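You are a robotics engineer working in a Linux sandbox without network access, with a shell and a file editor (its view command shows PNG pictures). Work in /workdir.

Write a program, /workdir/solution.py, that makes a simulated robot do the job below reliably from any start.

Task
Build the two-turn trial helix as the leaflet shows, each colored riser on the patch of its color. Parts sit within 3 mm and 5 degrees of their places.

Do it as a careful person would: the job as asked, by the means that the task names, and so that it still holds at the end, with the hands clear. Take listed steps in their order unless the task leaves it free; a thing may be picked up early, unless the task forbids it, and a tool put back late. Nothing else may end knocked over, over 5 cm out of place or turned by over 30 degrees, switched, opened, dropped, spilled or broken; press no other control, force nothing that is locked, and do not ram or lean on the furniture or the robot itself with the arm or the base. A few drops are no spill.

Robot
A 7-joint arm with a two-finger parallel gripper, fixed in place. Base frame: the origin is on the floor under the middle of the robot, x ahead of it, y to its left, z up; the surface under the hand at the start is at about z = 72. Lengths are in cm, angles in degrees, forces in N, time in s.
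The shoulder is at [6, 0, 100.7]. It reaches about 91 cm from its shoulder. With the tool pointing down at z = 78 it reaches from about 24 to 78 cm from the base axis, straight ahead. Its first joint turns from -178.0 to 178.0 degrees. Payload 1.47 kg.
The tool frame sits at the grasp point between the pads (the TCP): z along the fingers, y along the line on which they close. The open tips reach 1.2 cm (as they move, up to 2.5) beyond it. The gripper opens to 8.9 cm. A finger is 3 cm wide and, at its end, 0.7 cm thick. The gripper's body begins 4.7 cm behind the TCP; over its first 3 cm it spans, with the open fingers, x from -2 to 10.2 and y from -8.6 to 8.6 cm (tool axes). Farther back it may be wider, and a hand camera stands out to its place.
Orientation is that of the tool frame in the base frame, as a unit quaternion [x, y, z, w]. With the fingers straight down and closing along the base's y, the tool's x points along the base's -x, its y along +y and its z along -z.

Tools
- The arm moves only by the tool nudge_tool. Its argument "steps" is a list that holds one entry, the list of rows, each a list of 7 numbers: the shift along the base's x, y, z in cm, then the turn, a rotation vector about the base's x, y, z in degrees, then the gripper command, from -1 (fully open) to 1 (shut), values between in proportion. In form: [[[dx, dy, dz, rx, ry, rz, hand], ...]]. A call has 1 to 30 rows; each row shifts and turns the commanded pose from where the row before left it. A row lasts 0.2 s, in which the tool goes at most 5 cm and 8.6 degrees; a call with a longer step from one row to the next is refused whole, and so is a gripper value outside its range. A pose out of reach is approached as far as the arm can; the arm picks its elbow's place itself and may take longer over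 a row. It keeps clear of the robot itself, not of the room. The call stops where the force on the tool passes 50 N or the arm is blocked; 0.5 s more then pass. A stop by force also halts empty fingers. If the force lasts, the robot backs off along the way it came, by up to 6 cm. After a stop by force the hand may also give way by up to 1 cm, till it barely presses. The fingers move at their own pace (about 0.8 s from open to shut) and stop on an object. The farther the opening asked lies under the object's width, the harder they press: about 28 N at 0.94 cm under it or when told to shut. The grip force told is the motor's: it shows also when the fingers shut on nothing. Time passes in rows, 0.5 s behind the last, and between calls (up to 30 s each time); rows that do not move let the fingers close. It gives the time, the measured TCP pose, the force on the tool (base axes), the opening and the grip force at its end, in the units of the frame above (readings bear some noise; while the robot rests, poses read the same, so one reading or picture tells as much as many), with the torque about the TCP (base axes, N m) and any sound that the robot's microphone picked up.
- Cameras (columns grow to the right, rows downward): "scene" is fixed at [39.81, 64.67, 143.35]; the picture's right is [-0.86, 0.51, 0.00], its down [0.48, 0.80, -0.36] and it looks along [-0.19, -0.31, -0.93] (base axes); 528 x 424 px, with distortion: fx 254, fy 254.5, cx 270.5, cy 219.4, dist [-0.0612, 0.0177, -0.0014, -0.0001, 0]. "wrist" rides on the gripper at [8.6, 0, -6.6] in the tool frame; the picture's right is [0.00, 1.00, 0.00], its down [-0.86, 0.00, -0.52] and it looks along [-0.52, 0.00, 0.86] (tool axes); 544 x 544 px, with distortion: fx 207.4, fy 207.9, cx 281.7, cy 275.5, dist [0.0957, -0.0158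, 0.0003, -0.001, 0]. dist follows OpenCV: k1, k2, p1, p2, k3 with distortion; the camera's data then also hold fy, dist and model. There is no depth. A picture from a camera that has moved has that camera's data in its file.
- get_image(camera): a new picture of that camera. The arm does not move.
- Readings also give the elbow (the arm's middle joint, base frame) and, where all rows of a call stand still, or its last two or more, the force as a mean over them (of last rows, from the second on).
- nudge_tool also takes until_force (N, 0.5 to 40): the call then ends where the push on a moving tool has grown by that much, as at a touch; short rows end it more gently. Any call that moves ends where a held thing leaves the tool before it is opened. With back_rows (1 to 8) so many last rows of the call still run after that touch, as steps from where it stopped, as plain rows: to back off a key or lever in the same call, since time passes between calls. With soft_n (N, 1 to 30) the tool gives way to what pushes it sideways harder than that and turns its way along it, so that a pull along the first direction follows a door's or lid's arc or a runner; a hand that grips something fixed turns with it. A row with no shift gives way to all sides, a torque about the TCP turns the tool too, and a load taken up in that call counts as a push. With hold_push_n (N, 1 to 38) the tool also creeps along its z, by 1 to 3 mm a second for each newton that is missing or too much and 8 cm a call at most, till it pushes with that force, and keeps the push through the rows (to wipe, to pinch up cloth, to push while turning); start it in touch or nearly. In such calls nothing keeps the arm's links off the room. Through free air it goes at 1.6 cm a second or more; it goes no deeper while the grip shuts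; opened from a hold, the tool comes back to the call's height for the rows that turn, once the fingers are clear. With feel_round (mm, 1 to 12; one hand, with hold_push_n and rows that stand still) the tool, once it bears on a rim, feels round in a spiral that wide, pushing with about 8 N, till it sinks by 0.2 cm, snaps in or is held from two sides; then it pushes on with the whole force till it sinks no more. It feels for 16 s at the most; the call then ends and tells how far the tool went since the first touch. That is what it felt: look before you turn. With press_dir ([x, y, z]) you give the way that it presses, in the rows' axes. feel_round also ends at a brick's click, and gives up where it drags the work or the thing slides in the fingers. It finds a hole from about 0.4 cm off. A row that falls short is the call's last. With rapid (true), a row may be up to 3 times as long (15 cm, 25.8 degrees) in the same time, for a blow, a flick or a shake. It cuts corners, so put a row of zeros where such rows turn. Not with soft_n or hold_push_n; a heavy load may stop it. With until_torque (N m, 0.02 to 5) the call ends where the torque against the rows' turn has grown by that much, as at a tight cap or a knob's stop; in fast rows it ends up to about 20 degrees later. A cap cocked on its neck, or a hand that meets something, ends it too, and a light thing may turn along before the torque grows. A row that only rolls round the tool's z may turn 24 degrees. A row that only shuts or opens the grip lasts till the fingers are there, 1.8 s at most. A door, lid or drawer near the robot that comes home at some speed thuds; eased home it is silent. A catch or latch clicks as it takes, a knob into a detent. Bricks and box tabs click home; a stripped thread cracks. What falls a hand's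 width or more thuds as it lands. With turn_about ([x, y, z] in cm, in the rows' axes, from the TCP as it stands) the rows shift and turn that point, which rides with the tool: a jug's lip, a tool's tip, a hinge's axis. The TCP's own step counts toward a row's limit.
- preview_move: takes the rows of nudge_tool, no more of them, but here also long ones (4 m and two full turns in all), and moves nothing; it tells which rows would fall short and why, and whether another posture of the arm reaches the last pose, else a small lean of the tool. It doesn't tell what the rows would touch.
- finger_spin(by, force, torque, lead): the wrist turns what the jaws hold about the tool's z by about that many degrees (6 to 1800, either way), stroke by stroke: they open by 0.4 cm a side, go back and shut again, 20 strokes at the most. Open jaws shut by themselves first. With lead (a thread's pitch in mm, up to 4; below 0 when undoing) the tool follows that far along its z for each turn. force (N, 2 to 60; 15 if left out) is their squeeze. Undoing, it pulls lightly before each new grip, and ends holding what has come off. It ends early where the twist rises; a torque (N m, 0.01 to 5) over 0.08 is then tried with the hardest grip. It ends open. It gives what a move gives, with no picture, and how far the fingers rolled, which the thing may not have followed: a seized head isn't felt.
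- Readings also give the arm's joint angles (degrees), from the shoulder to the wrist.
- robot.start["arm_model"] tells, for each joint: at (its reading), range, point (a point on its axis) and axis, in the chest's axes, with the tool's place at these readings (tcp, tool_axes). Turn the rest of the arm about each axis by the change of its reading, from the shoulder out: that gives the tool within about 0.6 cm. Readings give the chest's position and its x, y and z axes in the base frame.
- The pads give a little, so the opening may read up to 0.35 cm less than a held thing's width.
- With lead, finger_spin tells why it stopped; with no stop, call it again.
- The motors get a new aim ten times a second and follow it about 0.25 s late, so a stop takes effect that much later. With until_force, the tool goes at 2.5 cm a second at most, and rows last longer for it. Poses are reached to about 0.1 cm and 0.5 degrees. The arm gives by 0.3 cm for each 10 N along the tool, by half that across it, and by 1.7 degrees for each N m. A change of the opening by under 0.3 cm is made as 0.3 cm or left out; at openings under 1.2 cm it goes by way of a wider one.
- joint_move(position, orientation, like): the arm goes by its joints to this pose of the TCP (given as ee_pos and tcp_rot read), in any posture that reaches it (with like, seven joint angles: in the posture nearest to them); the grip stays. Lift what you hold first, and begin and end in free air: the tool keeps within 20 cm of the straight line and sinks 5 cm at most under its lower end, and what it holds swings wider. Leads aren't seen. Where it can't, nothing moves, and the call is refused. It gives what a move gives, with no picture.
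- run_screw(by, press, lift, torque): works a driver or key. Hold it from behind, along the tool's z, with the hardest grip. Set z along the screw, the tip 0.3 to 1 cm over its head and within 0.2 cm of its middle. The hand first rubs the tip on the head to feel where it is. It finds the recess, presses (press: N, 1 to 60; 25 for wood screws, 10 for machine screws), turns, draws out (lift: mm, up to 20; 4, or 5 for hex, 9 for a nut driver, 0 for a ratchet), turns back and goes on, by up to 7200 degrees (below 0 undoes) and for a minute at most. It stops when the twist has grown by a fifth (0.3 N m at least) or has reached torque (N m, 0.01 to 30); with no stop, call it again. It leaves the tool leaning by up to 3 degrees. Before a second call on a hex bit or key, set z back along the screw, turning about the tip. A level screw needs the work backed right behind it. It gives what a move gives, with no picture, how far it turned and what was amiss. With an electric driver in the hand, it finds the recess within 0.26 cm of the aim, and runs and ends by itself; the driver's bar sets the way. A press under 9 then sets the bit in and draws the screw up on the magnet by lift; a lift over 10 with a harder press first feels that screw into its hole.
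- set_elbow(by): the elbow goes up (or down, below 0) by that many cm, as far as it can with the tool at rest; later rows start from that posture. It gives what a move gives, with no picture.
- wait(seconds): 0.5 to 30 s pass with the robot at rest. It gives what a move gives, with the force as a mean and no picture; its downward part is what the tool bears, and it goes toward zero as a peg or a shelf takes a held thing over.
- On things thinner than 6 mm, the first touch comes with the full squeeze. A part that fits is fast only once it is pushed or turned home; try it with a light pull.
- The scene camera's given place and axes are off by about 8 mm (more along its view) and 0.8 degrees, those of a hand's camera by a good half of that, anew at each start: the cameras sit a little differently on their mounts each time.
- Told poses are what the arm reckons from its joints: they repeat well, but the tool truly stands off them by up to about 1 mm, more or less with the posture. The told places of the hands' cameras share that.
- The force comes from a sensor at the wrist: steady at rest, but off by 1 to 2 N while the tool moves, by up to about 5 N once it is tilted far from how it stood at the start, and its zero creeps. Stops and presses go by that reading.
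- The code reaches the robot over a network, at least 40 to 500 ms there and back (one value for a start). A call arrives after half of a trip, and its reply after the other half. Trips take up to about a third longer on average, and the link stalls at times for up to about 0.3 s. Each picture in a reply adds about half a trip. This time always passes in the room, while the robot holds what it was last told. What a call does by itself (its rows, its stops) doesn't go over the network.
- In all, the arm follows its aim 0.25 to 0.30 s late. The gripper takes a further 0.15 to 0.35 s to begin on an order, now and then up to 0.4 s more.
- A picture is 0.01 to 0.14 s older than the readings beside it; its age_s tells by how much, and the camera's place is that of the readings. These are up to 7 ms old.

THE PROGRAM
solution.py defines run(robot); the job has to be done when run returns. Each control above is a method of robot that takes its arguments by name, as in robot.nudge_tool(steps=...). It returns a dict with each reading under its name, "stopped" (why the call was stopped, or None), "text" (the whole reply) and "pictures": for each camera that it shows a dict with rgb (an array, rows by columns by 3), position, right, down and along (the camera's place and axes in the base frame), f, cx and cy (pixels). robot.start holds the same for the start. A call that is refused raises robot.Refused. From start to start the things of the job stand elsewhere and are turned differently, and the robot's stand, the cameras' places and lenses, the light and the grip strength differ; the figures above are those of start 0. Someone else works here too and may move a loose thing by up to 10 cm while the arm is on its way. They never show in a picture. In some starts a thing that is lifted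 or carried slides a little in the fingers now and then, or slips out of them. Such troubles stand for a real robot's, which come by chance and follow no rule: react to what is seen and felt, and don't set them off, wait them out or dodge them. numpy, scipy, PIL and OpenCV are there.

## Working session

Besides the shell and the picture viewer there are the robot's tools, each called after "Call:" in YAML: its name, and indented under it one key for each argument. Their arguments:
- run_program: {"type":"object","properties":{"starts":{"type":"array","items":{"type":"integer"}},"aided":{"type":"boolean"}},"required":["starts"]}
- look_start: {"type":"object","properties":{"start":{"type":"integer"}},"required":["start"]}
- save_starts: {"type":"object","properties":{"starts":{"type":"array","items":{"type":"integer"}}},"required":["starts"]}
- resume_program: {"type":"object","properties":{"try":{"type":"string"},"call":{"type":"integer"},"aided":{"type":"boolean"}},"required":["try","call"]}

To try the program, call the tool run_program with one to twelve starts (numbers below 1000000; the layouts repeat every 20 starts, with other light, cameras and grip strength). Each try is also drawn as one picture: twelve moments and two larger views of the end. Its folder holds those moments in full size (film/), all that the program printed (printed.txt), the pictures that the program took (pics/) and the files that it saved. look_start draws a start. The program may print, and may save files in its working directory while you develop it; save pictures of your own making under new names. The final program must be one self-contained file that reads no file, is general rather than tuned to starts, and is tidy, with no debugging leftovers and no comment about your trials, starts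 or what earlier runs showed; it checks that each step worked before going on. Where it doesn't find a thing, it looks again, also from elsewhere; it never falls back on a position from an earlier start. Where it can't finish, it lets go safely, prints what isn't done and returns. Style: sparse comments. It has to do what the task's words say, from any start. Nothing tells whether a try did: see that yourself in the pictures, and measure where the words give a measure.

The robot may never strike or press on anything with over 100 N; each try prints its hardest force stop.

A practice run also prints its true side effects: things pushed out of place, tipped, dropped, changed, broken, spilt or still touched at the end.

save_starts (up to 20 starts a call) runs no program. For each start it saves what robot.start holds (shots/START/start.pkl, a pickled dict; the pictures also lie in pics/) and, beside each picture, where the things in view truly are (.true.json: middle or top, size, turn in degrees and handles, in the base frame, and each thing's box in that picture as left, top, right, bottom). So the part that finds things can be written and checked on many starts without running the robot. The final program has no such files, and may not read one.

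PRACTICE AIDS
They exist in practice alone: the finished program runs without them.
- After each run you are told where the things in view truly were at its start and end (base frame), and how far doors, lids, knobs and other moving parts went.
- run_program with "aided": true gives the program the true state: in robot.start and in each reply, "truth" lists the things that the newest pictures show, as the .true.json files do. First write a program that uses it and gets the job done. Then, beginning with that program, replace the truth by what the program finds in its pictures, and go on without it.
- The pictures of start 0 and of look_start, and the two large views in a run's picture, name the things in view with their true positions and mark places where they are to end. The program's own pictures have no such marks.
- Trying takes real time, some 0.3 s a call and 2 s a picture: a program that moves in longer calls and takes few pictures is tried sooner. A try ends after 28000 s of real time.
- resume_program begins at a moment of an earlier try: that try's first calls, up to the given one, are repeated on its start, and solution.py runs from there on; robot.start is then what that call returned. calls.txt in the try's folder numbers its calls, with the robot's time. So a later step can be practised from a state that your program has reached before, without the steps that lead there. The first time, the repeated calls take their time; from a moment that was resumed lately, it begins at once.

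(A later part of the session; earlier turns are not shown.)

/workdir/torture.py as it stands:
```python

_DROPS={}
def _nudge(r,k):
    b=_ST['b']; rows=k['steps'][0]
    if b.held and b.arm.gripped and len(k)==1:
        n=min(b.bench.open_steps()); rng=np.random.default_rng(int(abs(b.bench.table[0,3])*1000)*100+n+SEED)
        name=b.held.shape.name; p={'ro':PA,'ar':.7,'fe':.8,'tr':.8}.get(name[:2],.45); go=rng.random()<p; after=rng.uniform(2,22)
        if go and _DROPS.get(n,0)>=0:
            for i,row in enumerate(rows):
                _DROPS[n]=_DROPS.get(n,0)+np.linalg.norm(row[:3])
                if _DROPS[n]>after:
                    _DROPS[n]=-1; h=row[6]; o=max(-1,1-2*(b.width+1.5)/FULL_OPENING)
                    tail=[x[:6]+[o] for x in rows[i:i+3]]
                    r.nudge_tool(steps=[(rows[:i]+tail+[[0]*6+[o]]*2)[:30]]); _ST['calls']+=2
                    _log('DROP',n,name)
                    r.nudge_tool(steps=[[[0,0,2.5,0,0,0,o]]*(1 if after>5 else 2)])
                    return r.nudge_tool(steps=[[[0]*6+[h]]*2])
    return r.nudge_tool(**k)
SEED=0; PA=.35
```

View /workdir/v/a.png

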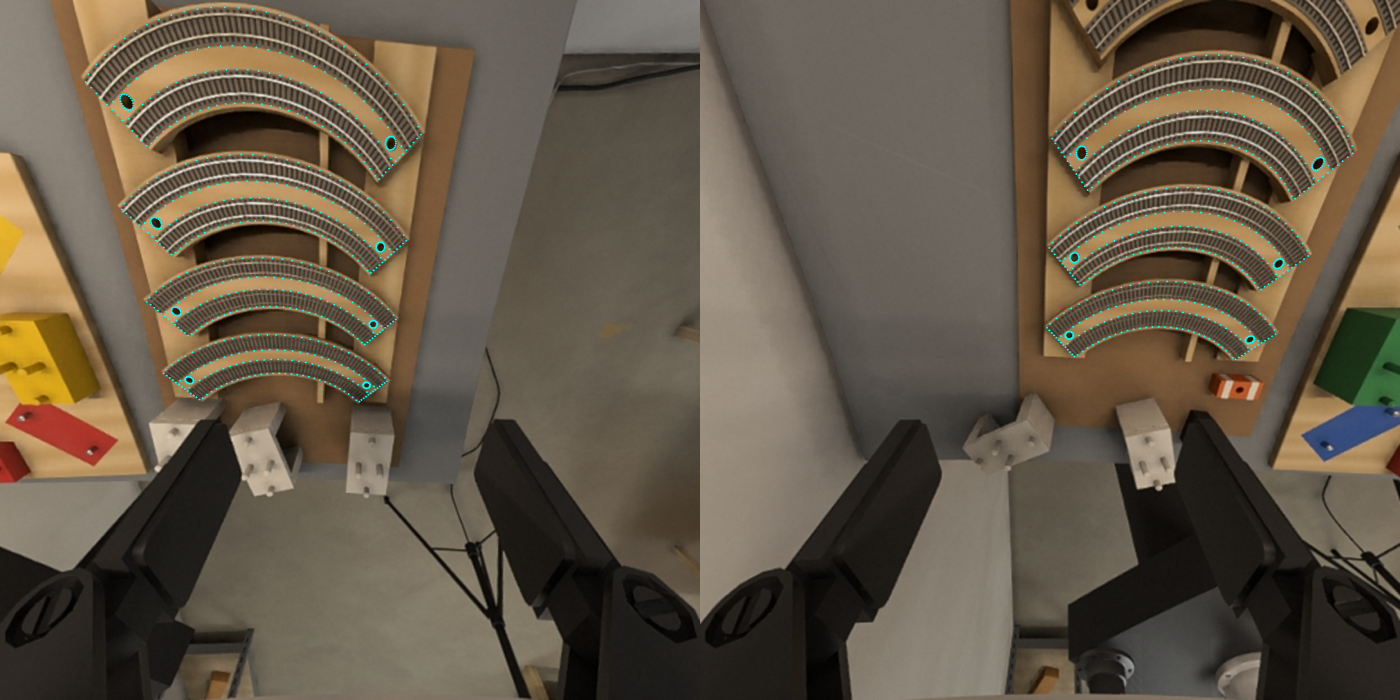

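```bash
cd /workdir && cat mk.sh && wc -l src/*.py dbg.py torture.py && cat src/e_bench.py
```

```text
#!/bin/sh
cd /workdir
if [ "$1" = final ]; then cat src/[a-z]_*.py > solution.py; else cat src/[a-z]_*.py dbg.py $1 > solution.py; fi
python3 -c "import ast;exec(open('solution.py').read())" && wc -l solution.py
  445 src/a_geometry.py
  413 src/b_vision.py
  183 src/c_arm.py
  180 src/d_holds.py
  262 src/e_bench.py
  293 src/f_job.py
   73 dbg.py
   19 torture.py
 1868 total


# ---------------------------------------------------------------- what is on the table

FOUND, GONE = 0.5, 0.36
SHAPES = [ARC, *RISERS, ARCH, BUMPER, FEEDER]
VIEWING_HAND = Solids.join([hand_solids(FULL_OPENING), CAMERA_SOLIDS])


class Bench:
    """Keeps track of the board, the racks and the parts."""

    def __init__(self, arm):
        self.arm, self.board, self.parts, self.slots = arm, None, [], []
        self.table = pose(z=TABLE_Z)

    @property
    def centre(self):
        """The frame in the middle between the racks."""
        slots = inv(self.table) @ np.array(self.slots or [self.table @ pose(x=13)])
        return self.table @ pose(x=slots[:, 0, 3].mean(), yaw=heading(slots).mean())

    def loose(self, shape=None):
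        return [p for p in self.parts if p.step is None and shape in (None, p.shape)]

    def built(self):
        return [p for p in self.parts if p.step is not None]

    def open_steps(self):
        return sorted(set(range(len(STEPS))) - {p.step for p in self.built()})

    def missing(self, shape=None):
        return sum(shape in (None, s) for s, _ in STEPS) - sum(shape in (None, p.shape) for p in self.parts)

    def solids(self, *without):
        return Solids.join([p.solids for p in self.parts if p not in without])

    def obstacles(self, *without):
        fixed = [Solids.box((-150, 150), (-150, 150), (-3, 0)).moved(self.table)]
        if self.board is not None:
            fixed += [BOARD.solids.moved(self.board), LEAFLET.moved(self.centre)]
        return Solids.join([*fixed, self.solids(*without), *[RACK_SLOT.moved(T) for T in self.slots]])

    def surroundings(self, *without):
        return Solids.join([self.obstacles(*without), WALLS.moved(self.centre)])

    def look_from(self, tool, least=LEAST_DISTANCE):
        self.arm.asked, obstacles = FULL_OPENING, self.obstacles()
        tool = above(within_reach(tool, least), VIEWING_HAND, obstacles.widened(1.0), 1.0)
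        self.arm.travel(within_reach(tool, least), obstacles)
        return self.arm.look()

    def look_down(self, x, y, turn=0.0, height=19.0, tilt=8.0):
        """A picture with the camera over a point of the table's frame."""
        tool = self.table @ pose(x, y, height, turn + 180) @ DOWN @ pose(pitch=tilt) @ pose(x=-8.6)
        return self.look_from(tool, 30)

    def set_table(self, board):
        """The table's frame: under the board's middle, x along its edge that leads away from the robot."""
        away = np.degrees(np.arctan2(board[1, 3], board[0, 3]))
        yaw = away + (heading(board) - away) % 90 - 45
        self.table = pose(*board[:2, 3], board[2, 3] - BOARD_THICKNESS, yaw)

    def look_at_board(self):
        return [self.look_down(2, 0, -90, 14, 0), self.look_down(0, 0, 90, 14, 25),
                self.look_down(4, 0, 0, 12, 15), self.look_down(6, 4, 0, 20, -10)]

    def find_board(self, views):
        """Finds the board, and gives the pictures that show it from near."""
        level = TABLE_Z + BOARD_THICKNESS
        for turn in (-50, 50, 0, None):
            frame = pose(*self.arm.at[:2, 3], level)
            for rough in itertools.islice(propose(BOARD, views, frame, (60, 60)), 1):
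                self.set_table(rough)
                near = self.look_at_board()
                for guess in itertools.islice(propose(BOARD, near, pose(*rough[:3, 3]), (12, 12)), 1):
                    if self.calibrate(guess, near):
                        return near
            if turn is not None:
                self.table = pose(z=TABLE_Z, yaw=azimuth(self.arm.at) + turn)
                views = [*views, self.look_down(50, 0, height=29)]
        raise Setback("the baseboard was not found")

    def calibrate(self, guess, views):
        """Fits the board together with how the wrist camera truly sits on its mount."""
        def place(x, view):
            return view.camera @ inv(twist(x[6:])) @ inv(view.camera) @ guess @ twist(x[:6])

        spread = (1, 1, 0.5, 0.3, 0.3, 3, 0.5, 0.5, 0.5, 0.7, 0.7, 0.7)
        x, score, _ = fit(BOARD.edges, views, place, spread, lambda T, view: Solids(), 0, (14, 10, 7))
        if score > FOUND:
            self.board = levelled(guess @ twist(x[:6]))
            self.set_table(self.board)
            self.arm.mount_error = self.arm.mount_error @ twist(x[6:])
            for view in views:
                view.camera = view.camera @ twist(x[6:])
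        return score > FOUND

    def fit_board(self, views, point, motion=np.eye(4), looseness=1):
        """How far the board has moved with what is built on it, by the edges around a point."""
        members = [Part(BOARD, self.board), *self.built()]
        edges = np.concatenate([moved_edges(p.at, p.shape.edges) for p in members])
        edges = edges[np.linalg.norm(edges[:, :2] - point[:2], axis=1) < 22]
        pivot = pose(*point)
        blockers = Solids.join([self.solids(*members), self.solids(*self.loose()).moved(motion)]).grown(-0.03)

        def place(x, view=None):
            return motion @ pivot @ twist(x) @ inv(pivot)

        spread = (0.2 * looseness, 0.2 * looseness, 0.1, 0.03, 0.03, 0.5 * looseness)
        x, score, count = fit(edges, views, place, spread, lambda T, view: blockers, 8 + 4 * looseness)
        return Sighting(levelled(place(x) @ self.board) @ inv(self.board), score, count)

    def align(self, views, point):
        """Follows the board, which slides a little when it is pushed; False if it isn't near its place."""
        found = self.fit_board(views, point)
        if found.score < FOUND:
            found = best(found, self.fit_board(views, point, looseness=4))
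        if found.score > GONE:
            self.shift(found.at)
        return found.score > GONE

    def shift(self, motion):
        self.board = motion @ self.board
        for part in self.built():
            part.at = motion @ part.at

    def relocate(self):
        """Looks for the board again within a hand's width of its place."""
        views, point = self.look_at_board(), self.board[:3, 3]
        motions = [pose(x, y) for x, y in itertools.product(np.arange(-10, 11, 2.5), repeat=2) if np.hypot(x, y) < 11]
        motions += [T @ inv(self.board) for T in itertools.islice(propose(BOARD, views, pose(*point), (12, 12)), 1)]
        found = best(*(self.fit_board(views[:2], point, motion, 5) for motion in motions))
        if found.score > GONE:
            self.shift(found.at)
            self.align(views, self.board[:3, 3])

    def discover(self, shape, views):
        """Adds the missing parts of a shape that the views show standing upright."""
        rest = 1.1 if shape is ARC else BOARD_THICKNESS if shape in RISERS else 0.4
        guesses = propose(shape, views, self.table @ pose(-2, 0, rest), (28, 58))
        fresh = (guess for guess in guesses if self.solids().clearance(Part(shape, guess).middle[None]) > 0.4)
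        for guess in itertools.islice(fresh, self.missing(shape) + 12):
            near = best_views(views, carry(guess, (0, 0, shape.top)), 4)
            if near and self.missing(shape):
                found = settle(shape, guess, near, self.solids().near(guess[:3, 3], 15))
                if found.score > FOUND and found.count > 70 and not taken(shape, found.at, self.obstacles()):
                    self.parts.append(Part(shape, found.at))

    def find_slots(self):
        arcs = [levelled(p.at) for p in self.loose(ARC)]
        for A, B in itertools.permutations(arcs, 2):
            x, y, _ = (inv(A) @ B)[:3, 3]
            if abs(y) < 1 and abs(abs(x) - RACK_PITCH) < 1 and all(gap(A, slot) > 3 for slot in self.slots):
                self.slots.append(raised(A, self.table[2, 3] + 1.2 - A[2, 3]))

    def look_over(self):
        points = [(-9, y) for y in (0, -20, -40)] + [(11, y) for y in (-38, -19, 0, 19, 38)] + [(-9, 40), (-9, 20)]
        return [self.look_down(*point) for point in points]

    def survey(self, views):
        for shape in filter(self.missing, SHAPES):
            self.discover(shape, views)
            self.find_slots()

    def recognise(self, views, frame):
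        """Adds the missing parts that lie around the frame in any attitude."""
        for shape in SHAPES:
            while self.missing(shape):
                known = self.obstacles().near(frame[:3, 3], 36)
                found = best_attitude(shape, sweep(shape, views, known, frame, 16), views, known)
                if found.score < 0.58 or found.count < 150:
                    break
                self.parts.append(Part(shape, found.at, strayed=True))
                for number in self.open_steps():
                    self.adopt(self.parts[-1], number)

    def adopt(self, part, number):
        """Counts a part as built if it sits in a step's place."""
        shape, home = STEPS[number]
        for turn in shape.turns if shape is part.shape else ():
            off = inv(self.board @ home @ turn) @ part.at
            if np.linalg.norm(off[:3, 3]) < 0.3 and max(lean(off), abs(heading(off))) < 4.5:
                part.at, part.step, part.home = raised(levelled(part.at), -off[2, 3]), number, home @ turn
        return part.step == number

    def review(self, views, parts):
        """Forgets those of the parts that the views don't show in their places, and gives them."""
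        gone = []
        for part in parts:
            near, others = best_views(views, part.middle, 3), self.solids(part)
            distance = min((np.linalg.norm(part.middle - view.camera[:3, 3]) for view in near), default=99)
            if distance < 28:
                found = track(part.shape, part.at, near, others, (0.15, 0.15, 0.05, 0.7, 0.7, 1.5), 8)
                score = found.score * tint(part.shape, found.at, near, others)
                if found.count > 0.3 * len(near) * len(part.shape.edges):
                    if score < GONE:
                        gone.append(part)
                    elif score > 0.7 and distance < 21 and part.step is None:
                        part.at = found.at
        self.parts = [p for p in self.parts if p not in gone]
        return gone

    def search(self, point):
        """Looks around a point for the missing parts, and for those that they may have knocked out of place."""
        x, y, _ = carry(inv(self.table), point)
        views = [self.look_down(min(x + dx, 18), np.clip(y + dy, -45, 45), tilt=np.clip(16 - 2 * dx, 0, 32))
                 for dx, dy in ((0, 0), (-8, -6), (2, -10), (10, 0), (2, 10), (-8, 6))]
        if np.hypot(x, y) < 26:
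            self.align(views, self.board[:3, 3])
        self.recognise(views, self.table @ pose(x, y))
        gone = self.review(views, self.parts)
        if gone:
            self.recognise(views, self.table @ pose(x, y))
        for part in gone:
            if part.step in self.open_steps() and self.missing(part.shape):
                self.parts.append(part)
        return gone

    def hunt(self, point):
        """Searches around a point and then farther and farther from it, until nothing is missing."""
        places = carry(self.centre, [(x, y, 0) for x in (-16, 4) for y in range(-44, 45, 22)])
        for place in [point, *sorted(places, key=lambda place: np.linalg.norm(place - point))]:
            if self.missing():
                self.search(place)

    def rests(self, part):
        """Free places for a part: for each attitude its cost, its pose on a level frame, frames and their costs."""
        shape, cell, centre = part.shape, 0.5, self.centre
        helix = [s.solids.moved(self.board @ home) for s, home in STEPS]
        solids = Solids.join([self.obstacles(part), *helix])
        xs, ys = np.meshgrid(np.arange(-23, 14, cell), np.arange(-52, 52, cell), indexing="ij")
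        points = carry(centre, np.stack([xs, ys, 0 * xs], -1))
        points[..., 2] = heights = np.array([solids.tops(row) for row in points], np.float32)

        def price(at):
            out, way = (np.linalg.norm((at - other)[..., :2], axis=-1) for other in (SHOULDER, part.middle))
            return np.maximum(0, np.abs(out - 46) - 10) * 0.3 + way / 40 + 10 * ((way < 7) & (lean(part.at) < 45))

        prices = price(points) + sum(weight * (maximum_filter(heights, int(2 * span / cell)) - heights)
                                     for span, weight in ((4.5, 0.6), (8, 0.25), (12, 0.1)))
        rests = []
        for penalty, turn in ATTITUDES[:1] if shape is ARC else ATTITUDES:
            attitude, places, costs = shape.grounded(turn), [], []
            for yaw in range(0, 360, 30):
                outline = np.zeros((49, 49), np.uint8)
                outline[tuple(np.round(carry(pose(yaw=yaw) @ attitude, shape.skin)[:, :2].T / cell + 24).astype(int))] = 1
                outline = cv2.dilate(outline, np.ones((5, 5)))
                flat = cv2.dilate(heights, outline, borderValue=999) - cv2.erode(heights, outline) < 0.05
                for _ in range(4):
                    if flat.any():
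                        k = np.unravel_index(np.where(flat, prices, np.inf).argmin(), flat.shape)
                        places.append(pose(*points[k], heading(centre) + yaw))
                        costs.append(prices[k])
                        flat &= np.linalg.norm(points - points[k], axis=2) > 9
            for slot in self.slots if shape is ARC else ():
                if Part(ARC, slot).under(self.solids(part).widened(0.8)) == 0:
                    places.append(slot @ inv(attitude))
                    costs.append(price(slot[:3, 3]))
            if places:
                rests.append((penalty, attitude, np.array(places), np.array(costs)))
        return rests
```

```bash
cd /workdir && cat src/f_job.py dbg.py torture.py
```

```text
# ---------------------------------------------------------------- building

MOST_TRIES = 14


class Builder:
    def __init__(self, robot):
        self.robot, self.arm = robot, Arm(robot)
        self.bench = Bench(self.arm)
        self.held = self.width = self.in_hand = self.origin = self.lost_at = None
        self.board_lost = False

    def prepare(self):
        bench, scene, wrist = self.bench, *(self.robot.start["pictures"][name] for name in ("scene", "wrist"))
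        near = bench.find_board([View(scene, camera_pose(scene)), self.arm.view_of(wrist)])
        views = bench.look_over()
        bench.calibrate(bench.board, near + views)
        bench.survey(views)
        if bench.missing():
            bench.survey(bench.look_over())

    def ranked(self, number):
        """The loose parts that suit a step, best first; arcs are shared out so that far ones stay reachable."""
        bench = self.bench
        shape, home = STEPS[number]
        parts = bench.loose(shape)
        moves = [direct_move(p, bench.board @ home, bench.surroundings(p)) for p in parts]
        costs = np.array([move.cost if move else 40.0 for move in moves])
        later = [bench.board @ place for s, place in STEPS[number + 1:] if s is ARC]
        if shape is ARC and parts:
            table = [costs] + [[min(moving_costs(p, goal).min(), 30) for p in parts] for goal in later]
            costs[linear_sum_assignment(np.array(table[:len(parts)]))[1][0]] -= 50
        costs += [200 * (p.under(bench.solids(p)) > 0.03) - 100 * p.strayed for p in parts]
        return [parts[i] for i in np.argsort(costs)]

    def plan(self, part, goal):
        """The next move of a part on its way to a goal, or out of the way if it has none."""
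        bench = self.bench
        around = bench.surroundings(part)
        direct = None if goal is None else direct_move(part, goal, around)
        if direct and (lean(part.at) < 40 or direct.cost < 8):
            return direct
        return stopover(part, bench.rests(part), around) or direct

    def choices(self, number):
        """What might be moved next for a step, as parts with their goals, best first."""
        bench = self.bench
        shape, home = STEPS[number]
        goal, suited = bench.board @ home, self.ranked(number)
        if not suited:
            self.lost_at = goal[:3, 3]
            raise Setback(f"no loose {shape.name} is known")

        def nearest(place):
            skin = carry(place.at, shape.skin)
            distances = {p: p.solids.clearance(skin) - 5 * place.under(p.solids) for p in bench.loose()}
            return sorted((p for p in distances if p is not place and distances[p] < 7), key=distances.get)

        def with_goals(parts):
            return [(p, goal if p.shape is shape else None) for p in parts]

        seat = Part(shape, goal)
        intruders = [p for p in nearest(seat) if seat.under(p.solids.widened(0.3)) > 0]
        if not direct_move(seat, goal, bench.surroundings(*[p for p in suited if p in intruders])):
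            intruders = nearest(seat)
        covers = [p for p in nearest(suited[0]) if suited[0].under(p.solids) > 0.03]
        return with_goals([*intruders, *covers, *suited, *[q for p in suited for q in nearest(p)]])

    def inspect(self, part, tool):
        """Measures a part from two places over a pose of the tool, and checks what lies around it."""
        bench = self.bench
        views = [bench.look_from(raised(tool @ pose(x=-5), 7)), bench.look_from(raised(tool, 6))]
        found = settle(part.shape, part.at, views, bench.solids(part))
        if found.score < FOUND or taken(part.shape, found.at, bench.obstacles(part)):
            bench.parts.remove(part)
            gone = [part]
        else:
            part.at = found.at
            gone = bench.review(views, [p for p in bench.loose() if p is not part and gap(p.at, part.at) < 24])
        if gone:
            self.lost_at = gone[0].middle
            raise Setback(f"the {gone[0].shape.name} is no longer in its place")

    def pick(self, part, move):
        arm, tool = self.arm, part.at @ move.tool
        arm.asked = opening = crowding(tool, move.width, self.bench.surroundings())[1]
        if not close(arm.at, raised(tool, 6), 2.5, 10):
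            arm.travel(within_reach(backed(tool, 5)), self.bench.obstacles())
        arm.move(within_reach(backed(tool, 5)))
        arm.move(backed(tool, 3))
        if not arm.feel(tool, 0.3, 4):
            if gap(arm.at, tool) > 0.55:
                raise Setback(f"the fingers met something at the {part.shape.name}")
            arm.move(backed(arm.at, 0.15))
        arm.grip(max(0.0, move.width - 1.3))
        if abs(arm.opening + 0.1 - move.width) > 0.45:
            arm.grip(opening)
            raise Setback(f"the fingers missed the {part.shape.name}")
        self.held, self.width, self.in_hand = part, move.width, inv(arm.at) @ part.at
        self.origin, arm.gripped = arm.at, arm.opening
        arm.move(raised(arm.at, 2.5) if lean(part.at) < 5 else backed(arm.at, 2.5))

    @property
    def load(self):
        return self.held.shape.solids.moved(self.in_hand)

    def see_held(self):
        """A picture in which the held part is measured anew."""
        part, view = self.held, self.arm.look()
        found = track_in_hand(part.shape, view.tool @ self.in_hand, view)
        if found.score < GONE:
            raise Setback(f"the {part.shape.name} is not in the fingers as it should be")
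        part.at, self.in_hand = found.at, inv(view.tool) @ found.at
        return view

    def seat_of(self, shape, home, views):
        """Where a part's holes meet the pins that are to take them, as these truly stand."""
        bench = self.bench
        holes = carry(home, shape.holes)
        pins = carry(bench.board, holes)
        stands = [p for p in bench.built() if p.shape is ARCH or p.shape in RISERS]
        for hole, pin in zip(holes, pins):
            if hole[2] > 0.1:
                stand = min(stands, key=lambda p: np.linalg.norm(carry(p.home, (0, 0, p.shape.top)) - hole))
                found = track(stand.shape, stand.at, views, bench.solids(stand), (0.04, 0.04, 0.01, 0.1, 0.1, 0.5))
                at = found.at if found.score > FOUND else stand.at
                pin[:2] = carry(at @ inv(stand.home), hole)[:2]
        seat = bench.board @ home
        if len(pins) == 2:
            (ax, ay), (bx, by) = np.diff(carry(seat, shape.holes), axis=0)[0, :2], np.diff(pins, axis=0)[0, :2]
            seat = seat @ pose(yaw=np.degrees(np.arctan2(ax * by - ay * bx, ax * bx + ay * by)))
        return pose(*(pins - carry(seat, shape.holes)).mean(0)) @ seat

    def hover(self, home, height, planned):
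        """Brings the held part to a height over its pins and looks until it is in line; gives its seat."""
        arm, bench, part = self.arm, self.bench, self.held
        for _ in range(5):
            view = self.see_held()
            if not bench.align([view], (bench.board @ home)[:3, 3]):
                self.board_lost = True
                raise Setback("the baseboard is not where it was")
            seat = self.seat_of(part.shape, home, [view])
            tool = seat @ inv(self.in_hand)
            if not close(inv(self.in_hand), planned, 0.4, 6):
                if crowding(tool, self.width, bench.surroundings(part))[0] + strain(tool) == np.inf:
                    raise Setback(f"the {part.shape.name} has slid too far in the fingers")
            off = carry(raised(seat, height), part.shape.holes) - carry(part.at, part.shape.holes)
            if np.abs(off[:, :2]).max() < 0.25 and np.abs(off[:, 2]).max() < 0.3 and lean(part.at) < 3:
                return seat
            level = raised(tool, height + max(0.0, -off[:, 2].max()))
            arm.glide(straight(arm.at, level) + straight(level, raised(tool, height)))
        raise Setback(f"the {part.shape.name} could not be brought in line")

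    def insert(self, home, planned):
        arm, bench, part = self.arm, self.bench, self.held
        pin = part.shape.pin
        arm.travel(raised(bench.board @ home, pin + 2.5) @ inv(self.in_hand), bench.obstacles(part), self.load)
        for _ in range(3):
            seat = self.hover(home, pin + 0.45, planned)
            tool = seat @ inv(self.in_hand)
            arm.move(raised(tool, pin + 0.3))
            arm.feel(raised(tool, -0.2), 0.1, 5)
            if arm.at[2, 3] - tool[2, 3] > 0.25:
                arm.feel_round()
            self.see_held()
            if carry(inv(seat) @ part.at, part.shape.holes)[:, 2].sum() - part.shape.holes[:, 2].sum() < 0.45:
                return seat
            arm.move(raised(arm.at, tool[2, 3] + pin + 0.7 - arm.at[2, 3]))
        raise Setback(f"the {part.shape.name} does not go onto its pins")

    def release(self):
        arm = self.arm
        arm.grip(crowding(arm.at, self.width, self.bench.surroundings(self.held))[1])
        self.held.at = arm.at @ self.in_hand
        self.held = None
        arm.move(within_reach(backed(arm.at, 6)))

    def set_down(self, tool):
        arm = self.arm
        arm.travel(within_reach(raised(tool, 3)), self.bench.obstacles(self.held), self.load)
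        arm.feel(raised(tool, -0.5), 0.2, 4)
        self.release()

    def confirm(self, part, number, seat):
        """Checks in a picture that the part sits in its place, and counts it as built."""
        bench = self.bench
        self.arm.grip(FULL_OPENING)
        view = self.arm.look()
        part.at, before = seat, bench.board
        bench.align([view], seat[:3, 3])
        part.at = bench.board @ inv(before) @ seat
        found = track(part.shape, part.at, [view], bench.solids(part), (0.05, 0.05, 0.05, 0.5, 0.5, 1))
        if found.score < 0.75:
            found = best(found, track(part.shape, part.at, [view], bench.solids(part), (0.2, 0.2, 0.2, 1, 1, 2), 12))
        part.at, part.strayed = found.at, True
        if found.score < FOUND or not bench.adopt(part, number):
            raise Setback(f"the {part.shape.name} does not sit in its place")

    def advance(self, number):
        """Makes one move for a step: the part onto its pins, or a part to a place where it is of more use."""
        bench = self.bench
        for part, goal in self.choices(number):
            move = self.plan(part, goal)
            if move:
                break
        else:
            self.lost_at = part.middle
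            bench.parts.remove(part)
            raise Setback(f"there is no way to hold the {part.shape.name}")
        try:
            for _ in range(2):
                seen_from = part.at @ move.tool
                self.inspect(part, seen_from)
                if bench.adopt(part, number):
                    return
                again = self.plan(part, goal)
                if again is None:
                    raise Setback(f"there is no way to hold the {part.shape.name}")
                move = again
                if close(part.at @ move.tool, seen_from, 3.5, 25):
                    break
            self.pick(part, move)
            if move.rest is None:
                seat = self.insert(inv(bench.board) @ move.target, move.tool)
                self.release()
                self.confirm(part, number, seat)
            else:
                self.set_down(move.target @ inv(self.in_hand))
                part.at, part.strayed, part.doubts = move.rest, goal is not None, 0.0
        except Setback:
            doubt(part, move)
            raise

    def recover(self):
        """After a setback: frees the hand, and looks for what is no longer where it was."""
        arm, bench = self.arm, self.bench
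        if self.held and not arm.gripped:
            self.lost_at = carry(arm.at, self.in_hand[:3, 3])
            bench.parts.remove(self.held)
            self.held = None
        arm.follow(straight(arm.at, within_reach(backed(arm.at, 4))))
        if self.held:
            self.set_down(self.origin)
        if self.board_lost:
            bench.relocate()
            self.board_lost = False
        if self.lost_at is not None:
            bench.hunt(self.lost_at)
            self.lost_at = None

    def work(self):
        """Works through the leaflet, then looks the helix over; gives up where a step fails too often."""
        bench, tries, upset = self.bench, collections.Counter(), False
        while True:
            number = min(bench.open_steps(), default=None)
            tries[number] += 1
            if tries[number] > MOST_TRIES:
                return
            try:
                if upset:
                    self.recover()
                    upset, number = False, min(bench.open_steps(), default=None)
                if number is not None:
                    self.advance(number)
                elif not bench.search(bench.board[:3, 3]) or not bench.open_steps():
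                    return
            except (Setback, self.robot.Refused) as setback:
                print(f"Trying again: {setback}.")
                upset = True

    def finish(self):
        """Sets down what the hand still holds and lifts the hand clear."""
        arm = self.arm
        with contextlib.suppress(Setback, self.robot.Refused):
            if arm.gripped:
                arm.feel(raised(arm.at, self.bench.table[2, 3] + 2 - arm.at[2, 3]), 0.4, 4)
                self.release()
        with contextlib.suppress(Setback, self.robot.Refused):
            arm.move(within_reach(raised(arm.at, max(0.0, TABLE_Z + 25 - arm.at[2, 3]))))


def run(robot):
    builder = Builder(robot)
    try:
        builder.prepare()
        builder.work()
    except (Setback, robot.Refused) as setback:
        print(f"Stopped: {setback}.")
    builder.finish()
    undone = [f"{STEPS[n][0].name} (part {n + 1})" for n in builder.bench.open_steps()]
    print(f"Not built in: {', '.join(undone)}." if undone else "The helix is built.")


# ================= dev only
import pickle as _pk, time as _tm, traceback as _tb
_LOG=[]; _SN=[]; _ST={'calls':0,'t':0,'t0':_tm.time()}
def _log(*a): _LOG.append(f"[{_ST['calls']:3d} {_ST['t']:5.0f}s] "+' '.join(str(x) for x in a))
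def _f(v,n=2): return '('+' '.join(f'{x:.{n}f}' for x in np.ravel(v))+')'
def _d(A,B):
    D=inv(A)@B; return _f(D[:3,3])+_f(Rotation.from_matrix(D[:3,:3]).as_rotvec(degrees=True),1)
def _nudge(r,k): return r.nudge_tool(**k)
class _Spy:
    def __init__(s,r): s.r=r; s.start=r.start; s.Refused=r.Refused
    def nudge_tool(s,**k):
        r=_nudge(s.r,k); _ST['calls']+=1; _ST['t']=r.get('time',0)
        if r['stopped'] or 'feel_round' in k or 'heard' in r['text'] or 'sound' in r['text']:
            _log('   nudge',len(k['steps'][0]),'F',_f(r['ft_force'],1),'w',r['grip_width'],'z',r['ee_pos'][2],(r['stopped'] or '').replace('the force on the tool changed by as much as was asked','touch').split('; the comm')[0][:110],r.get('sound',''))
        _SN.append(('nudge',_ST['calls'],k,{a:b for a,b in r.items() if a!='pictures'}))
        return r
    def get_image(s,**k):
        r=s.r.get_image(**k); _ST['calls']+=1
        b=_ST['b']
        _SN.append(('look',_ST['calls'],dict(cam=k['camera'],truth=r.get('truth'),board=b.bench.board,table=b.bench.table,slots=list(b.bench.slots),parts=[(p.shape.name,p.at,p.step,p is b.held) for p in b.bench.parts],in_hand=b.in_hand,mount=b.arm.mount,err=b.arm.mount_error,opening=b.arm.opening)))
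        return r
    def __getattr__(s,n):
        f=getattr(s.r,n)
        def g(**k):
            r=f(**k); _ST['calls']+=1; _SN.append((n,_ST['calls'],k,{a:b for a,b in r.items() if a!='pictures'}))
            if r['stopped']: _log('   ',n,r['stopped'])
            return r
        return g
def _wrap(owner,name,after=None,before=None):
    f=getattr(owner,name) if not isinstance(owner,dict) else owner[name]
    def g(*a,**k):
        c=before(*a,**k) if before else None
        try: r=f(*a,**k)
        except Setback as e:
            if not hasattr(e,'seen'): e.seen=1; _log('!!!',name,e)
            raise
        if after: after(r,c,*a,**k)
        return r
    if isinstance(owner,dict): owner[name]=g
    else: setattr(owner,name,g)
_G=globals()
def _tb_(s,T): return _f(carry(inv(s.table),T[:3,3] if T.ndim==2 else T),1)
_wrap(Builder,'__init__',lambda r,c,s,*a:_ST.update(b=s))
_wrap(Builder,'advance',None,lambda s,n:_log('=== step',n,STEPS[n][0].name))
_wrap(Bench,'calibrate',lambda r,c,s,*a:_log('calibrate',r,_d(np.eye(4),s.arm.mount_error),'board',_f(s.board[:3,3]) if r else ''))
_wrap(Bench,'survey',lambda r,c,s,*a:_log('survey: missing',[x.name for x in SHAPES if s.missing(x)],'slots',len(s.slots)))
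_wrap(Bench,'review',lambda r,c,s,*a:r and _log('  review gone',[(p.shape.name,p.step,_tb_(s,p.at)) for p in r]))
_wrap(Bench,'fit_board',lambda r,c,*a,**k:_ST.update(fb=r))
_wrap(Bench,'align',lambda r,c,s,v,p:_log('  align',r,'%.2f'%_ST['fb'].score,_f(carry(s.board@inv(c),p)-p),'%.2f'%(wrap(heading(s.board)-heading(c)))),lambda s,*a:s.board)
_wrap(_G,'settle',lambda r,c,*a,**k:_ST.update(settle=r))
_wrap(_G,'best_attitude',lambda r,c,shape,*a:_log('  RECOGNISE',shape.name,'%.2f/%d'%(r.score,r.count),_tb_(_ST['b'].bench,r.at@shape.centre),'up',_f(r.at[2,:3])))
_wrap(Builder,'inspect',lambda r,c,s,part,t:_log('  inspect %.2f'%_ST['settle'].score,_d(c,part.at),'lean %.1f'%lean(part.at),'at',_tb_(s.bench,part.at)),lambda s,part,t:part.at)
_wrap(Builder,'pick',None,lambda s,part,m:_log('  hold',part.shape.name[:6],'%.1f'%m.cost,_f(carry(m.tool,(0,0,tip_reach(m.width))),1),'leans %.0f %.0f'%(lean(part.at@m.tool@DOWN),lean(m.target@m.tool@DOWN)),'w %.1f'%m.width,'' if m.rest is None else 'PARK '+_tb_(s.bench,m.rest)+' lean %.0f -> %.0f'%(lean(m.target),lean(m.rest))))
_wrap(Builder,'pick',lambda r,c,s,*a:_log('  picked w',s.arm.opening))
_wrap(_G,'track_in_hand',lambda r,c,shape,g,v:_log('  in hand %.2f/%d'%(r.score,r.count),_d(g,r.at)))
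_wrap(Builder,'seat_of',lambda r,c,s,shape,home,v:_log('  seat vs nominal',_d(s.bench.board@home,r),'| part vs seat',_d(r,s.held.at) if s.held else ''))
_wrap(Builder,'insert',lambda r,c,s,*a:_log('  inserted',_d(r,s.arm.at@s.in_hand)))
def _conf(r,c,s,part,n,seat): _log('  confirm',_d(s.bench.board@part.home,_ST['last'].at),'%.2f/%d'%(_ST['last'].score,_ST['last'].count))
_wrap(_G,'track',lambda r,c,*a,**k:_ST.update(last=r))
_wrap(Builder,'confirm',_conf)
_wrap(Builder,'set_down',None,lambda s,t:_log('  set down'))
_wrap(Bench,'search',None,lambda s,p:_log('  search',_tb_(s,p)))
_wrap(Bench,'relocate',None,lambda s:_log('  relocate'))
for _n in ('hover','see_held','choices','release','recover'): _wrap(Builder,_n)
_run=run
def run(robot):
    try: _run(_Spy(robot))
    except Exception: _log(_tb.format_exc()); print(_tb.format_exc()[-600:])
    finally:
        b=_ST.get('b'); _log('open',b and b.bench.open_steps(),'real',round(_tm.time()-_ST['t0']),'cpu',round(_tm.process_time()))
        open('dbg.txt','w').write('\n'.join(_LOG)+'\n'); _pk.dump(_SN,open('dbg.pkl','wb'))

_DROPS={}
def _nudge(r,k):
    b=_ST['b']; rows=k['steps'][0]
    if b.held and b.arm.gripped and len(k)==1:
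        n=min(b.bench.open_steps()); rng=np.random.default_rng(int(abs(b.bench.table[0,3])*1000)*100+n+SEED)
        name=b.held.shape.name; p={'ro':PA,'ar':.7,'fe':.8,'tr':.8}.get(name[:2],.45); go=rng.random()<p; after=rng.uniform(2,22)
        if go and _DROPS.get(n,0)>=0:
            for i,row in enumerate(rows):
                _DROPS[n]=_DROPS.get(n,0)+np.linalg.norm(row[:3])
                if _DROPS[n]>after:
                    _DROPS[n]=-1; h=row[6]; o=max(-1,1-2*(b.width+1.5)/FULL_OPENING)
                    tail=[x[:6]+[o] for x in rows[i:i+3]]
                    r.nudge_tool(steps=[(rows[:i]+tail+[[0]*6+[o]]*2)[:30]]); _ST['calls']+=2
                    _log('DROP',n,name)
                    r.nudge_tool(steps=[[[0,0,2.5,0,0,0,o]]*(1 if after>5 else 2)])
                    return r.nudge_tool(steps=[[[0]*6+[h]]*2])
    return r.nudge_tool(**k)
SEED=0; PA=.35
```

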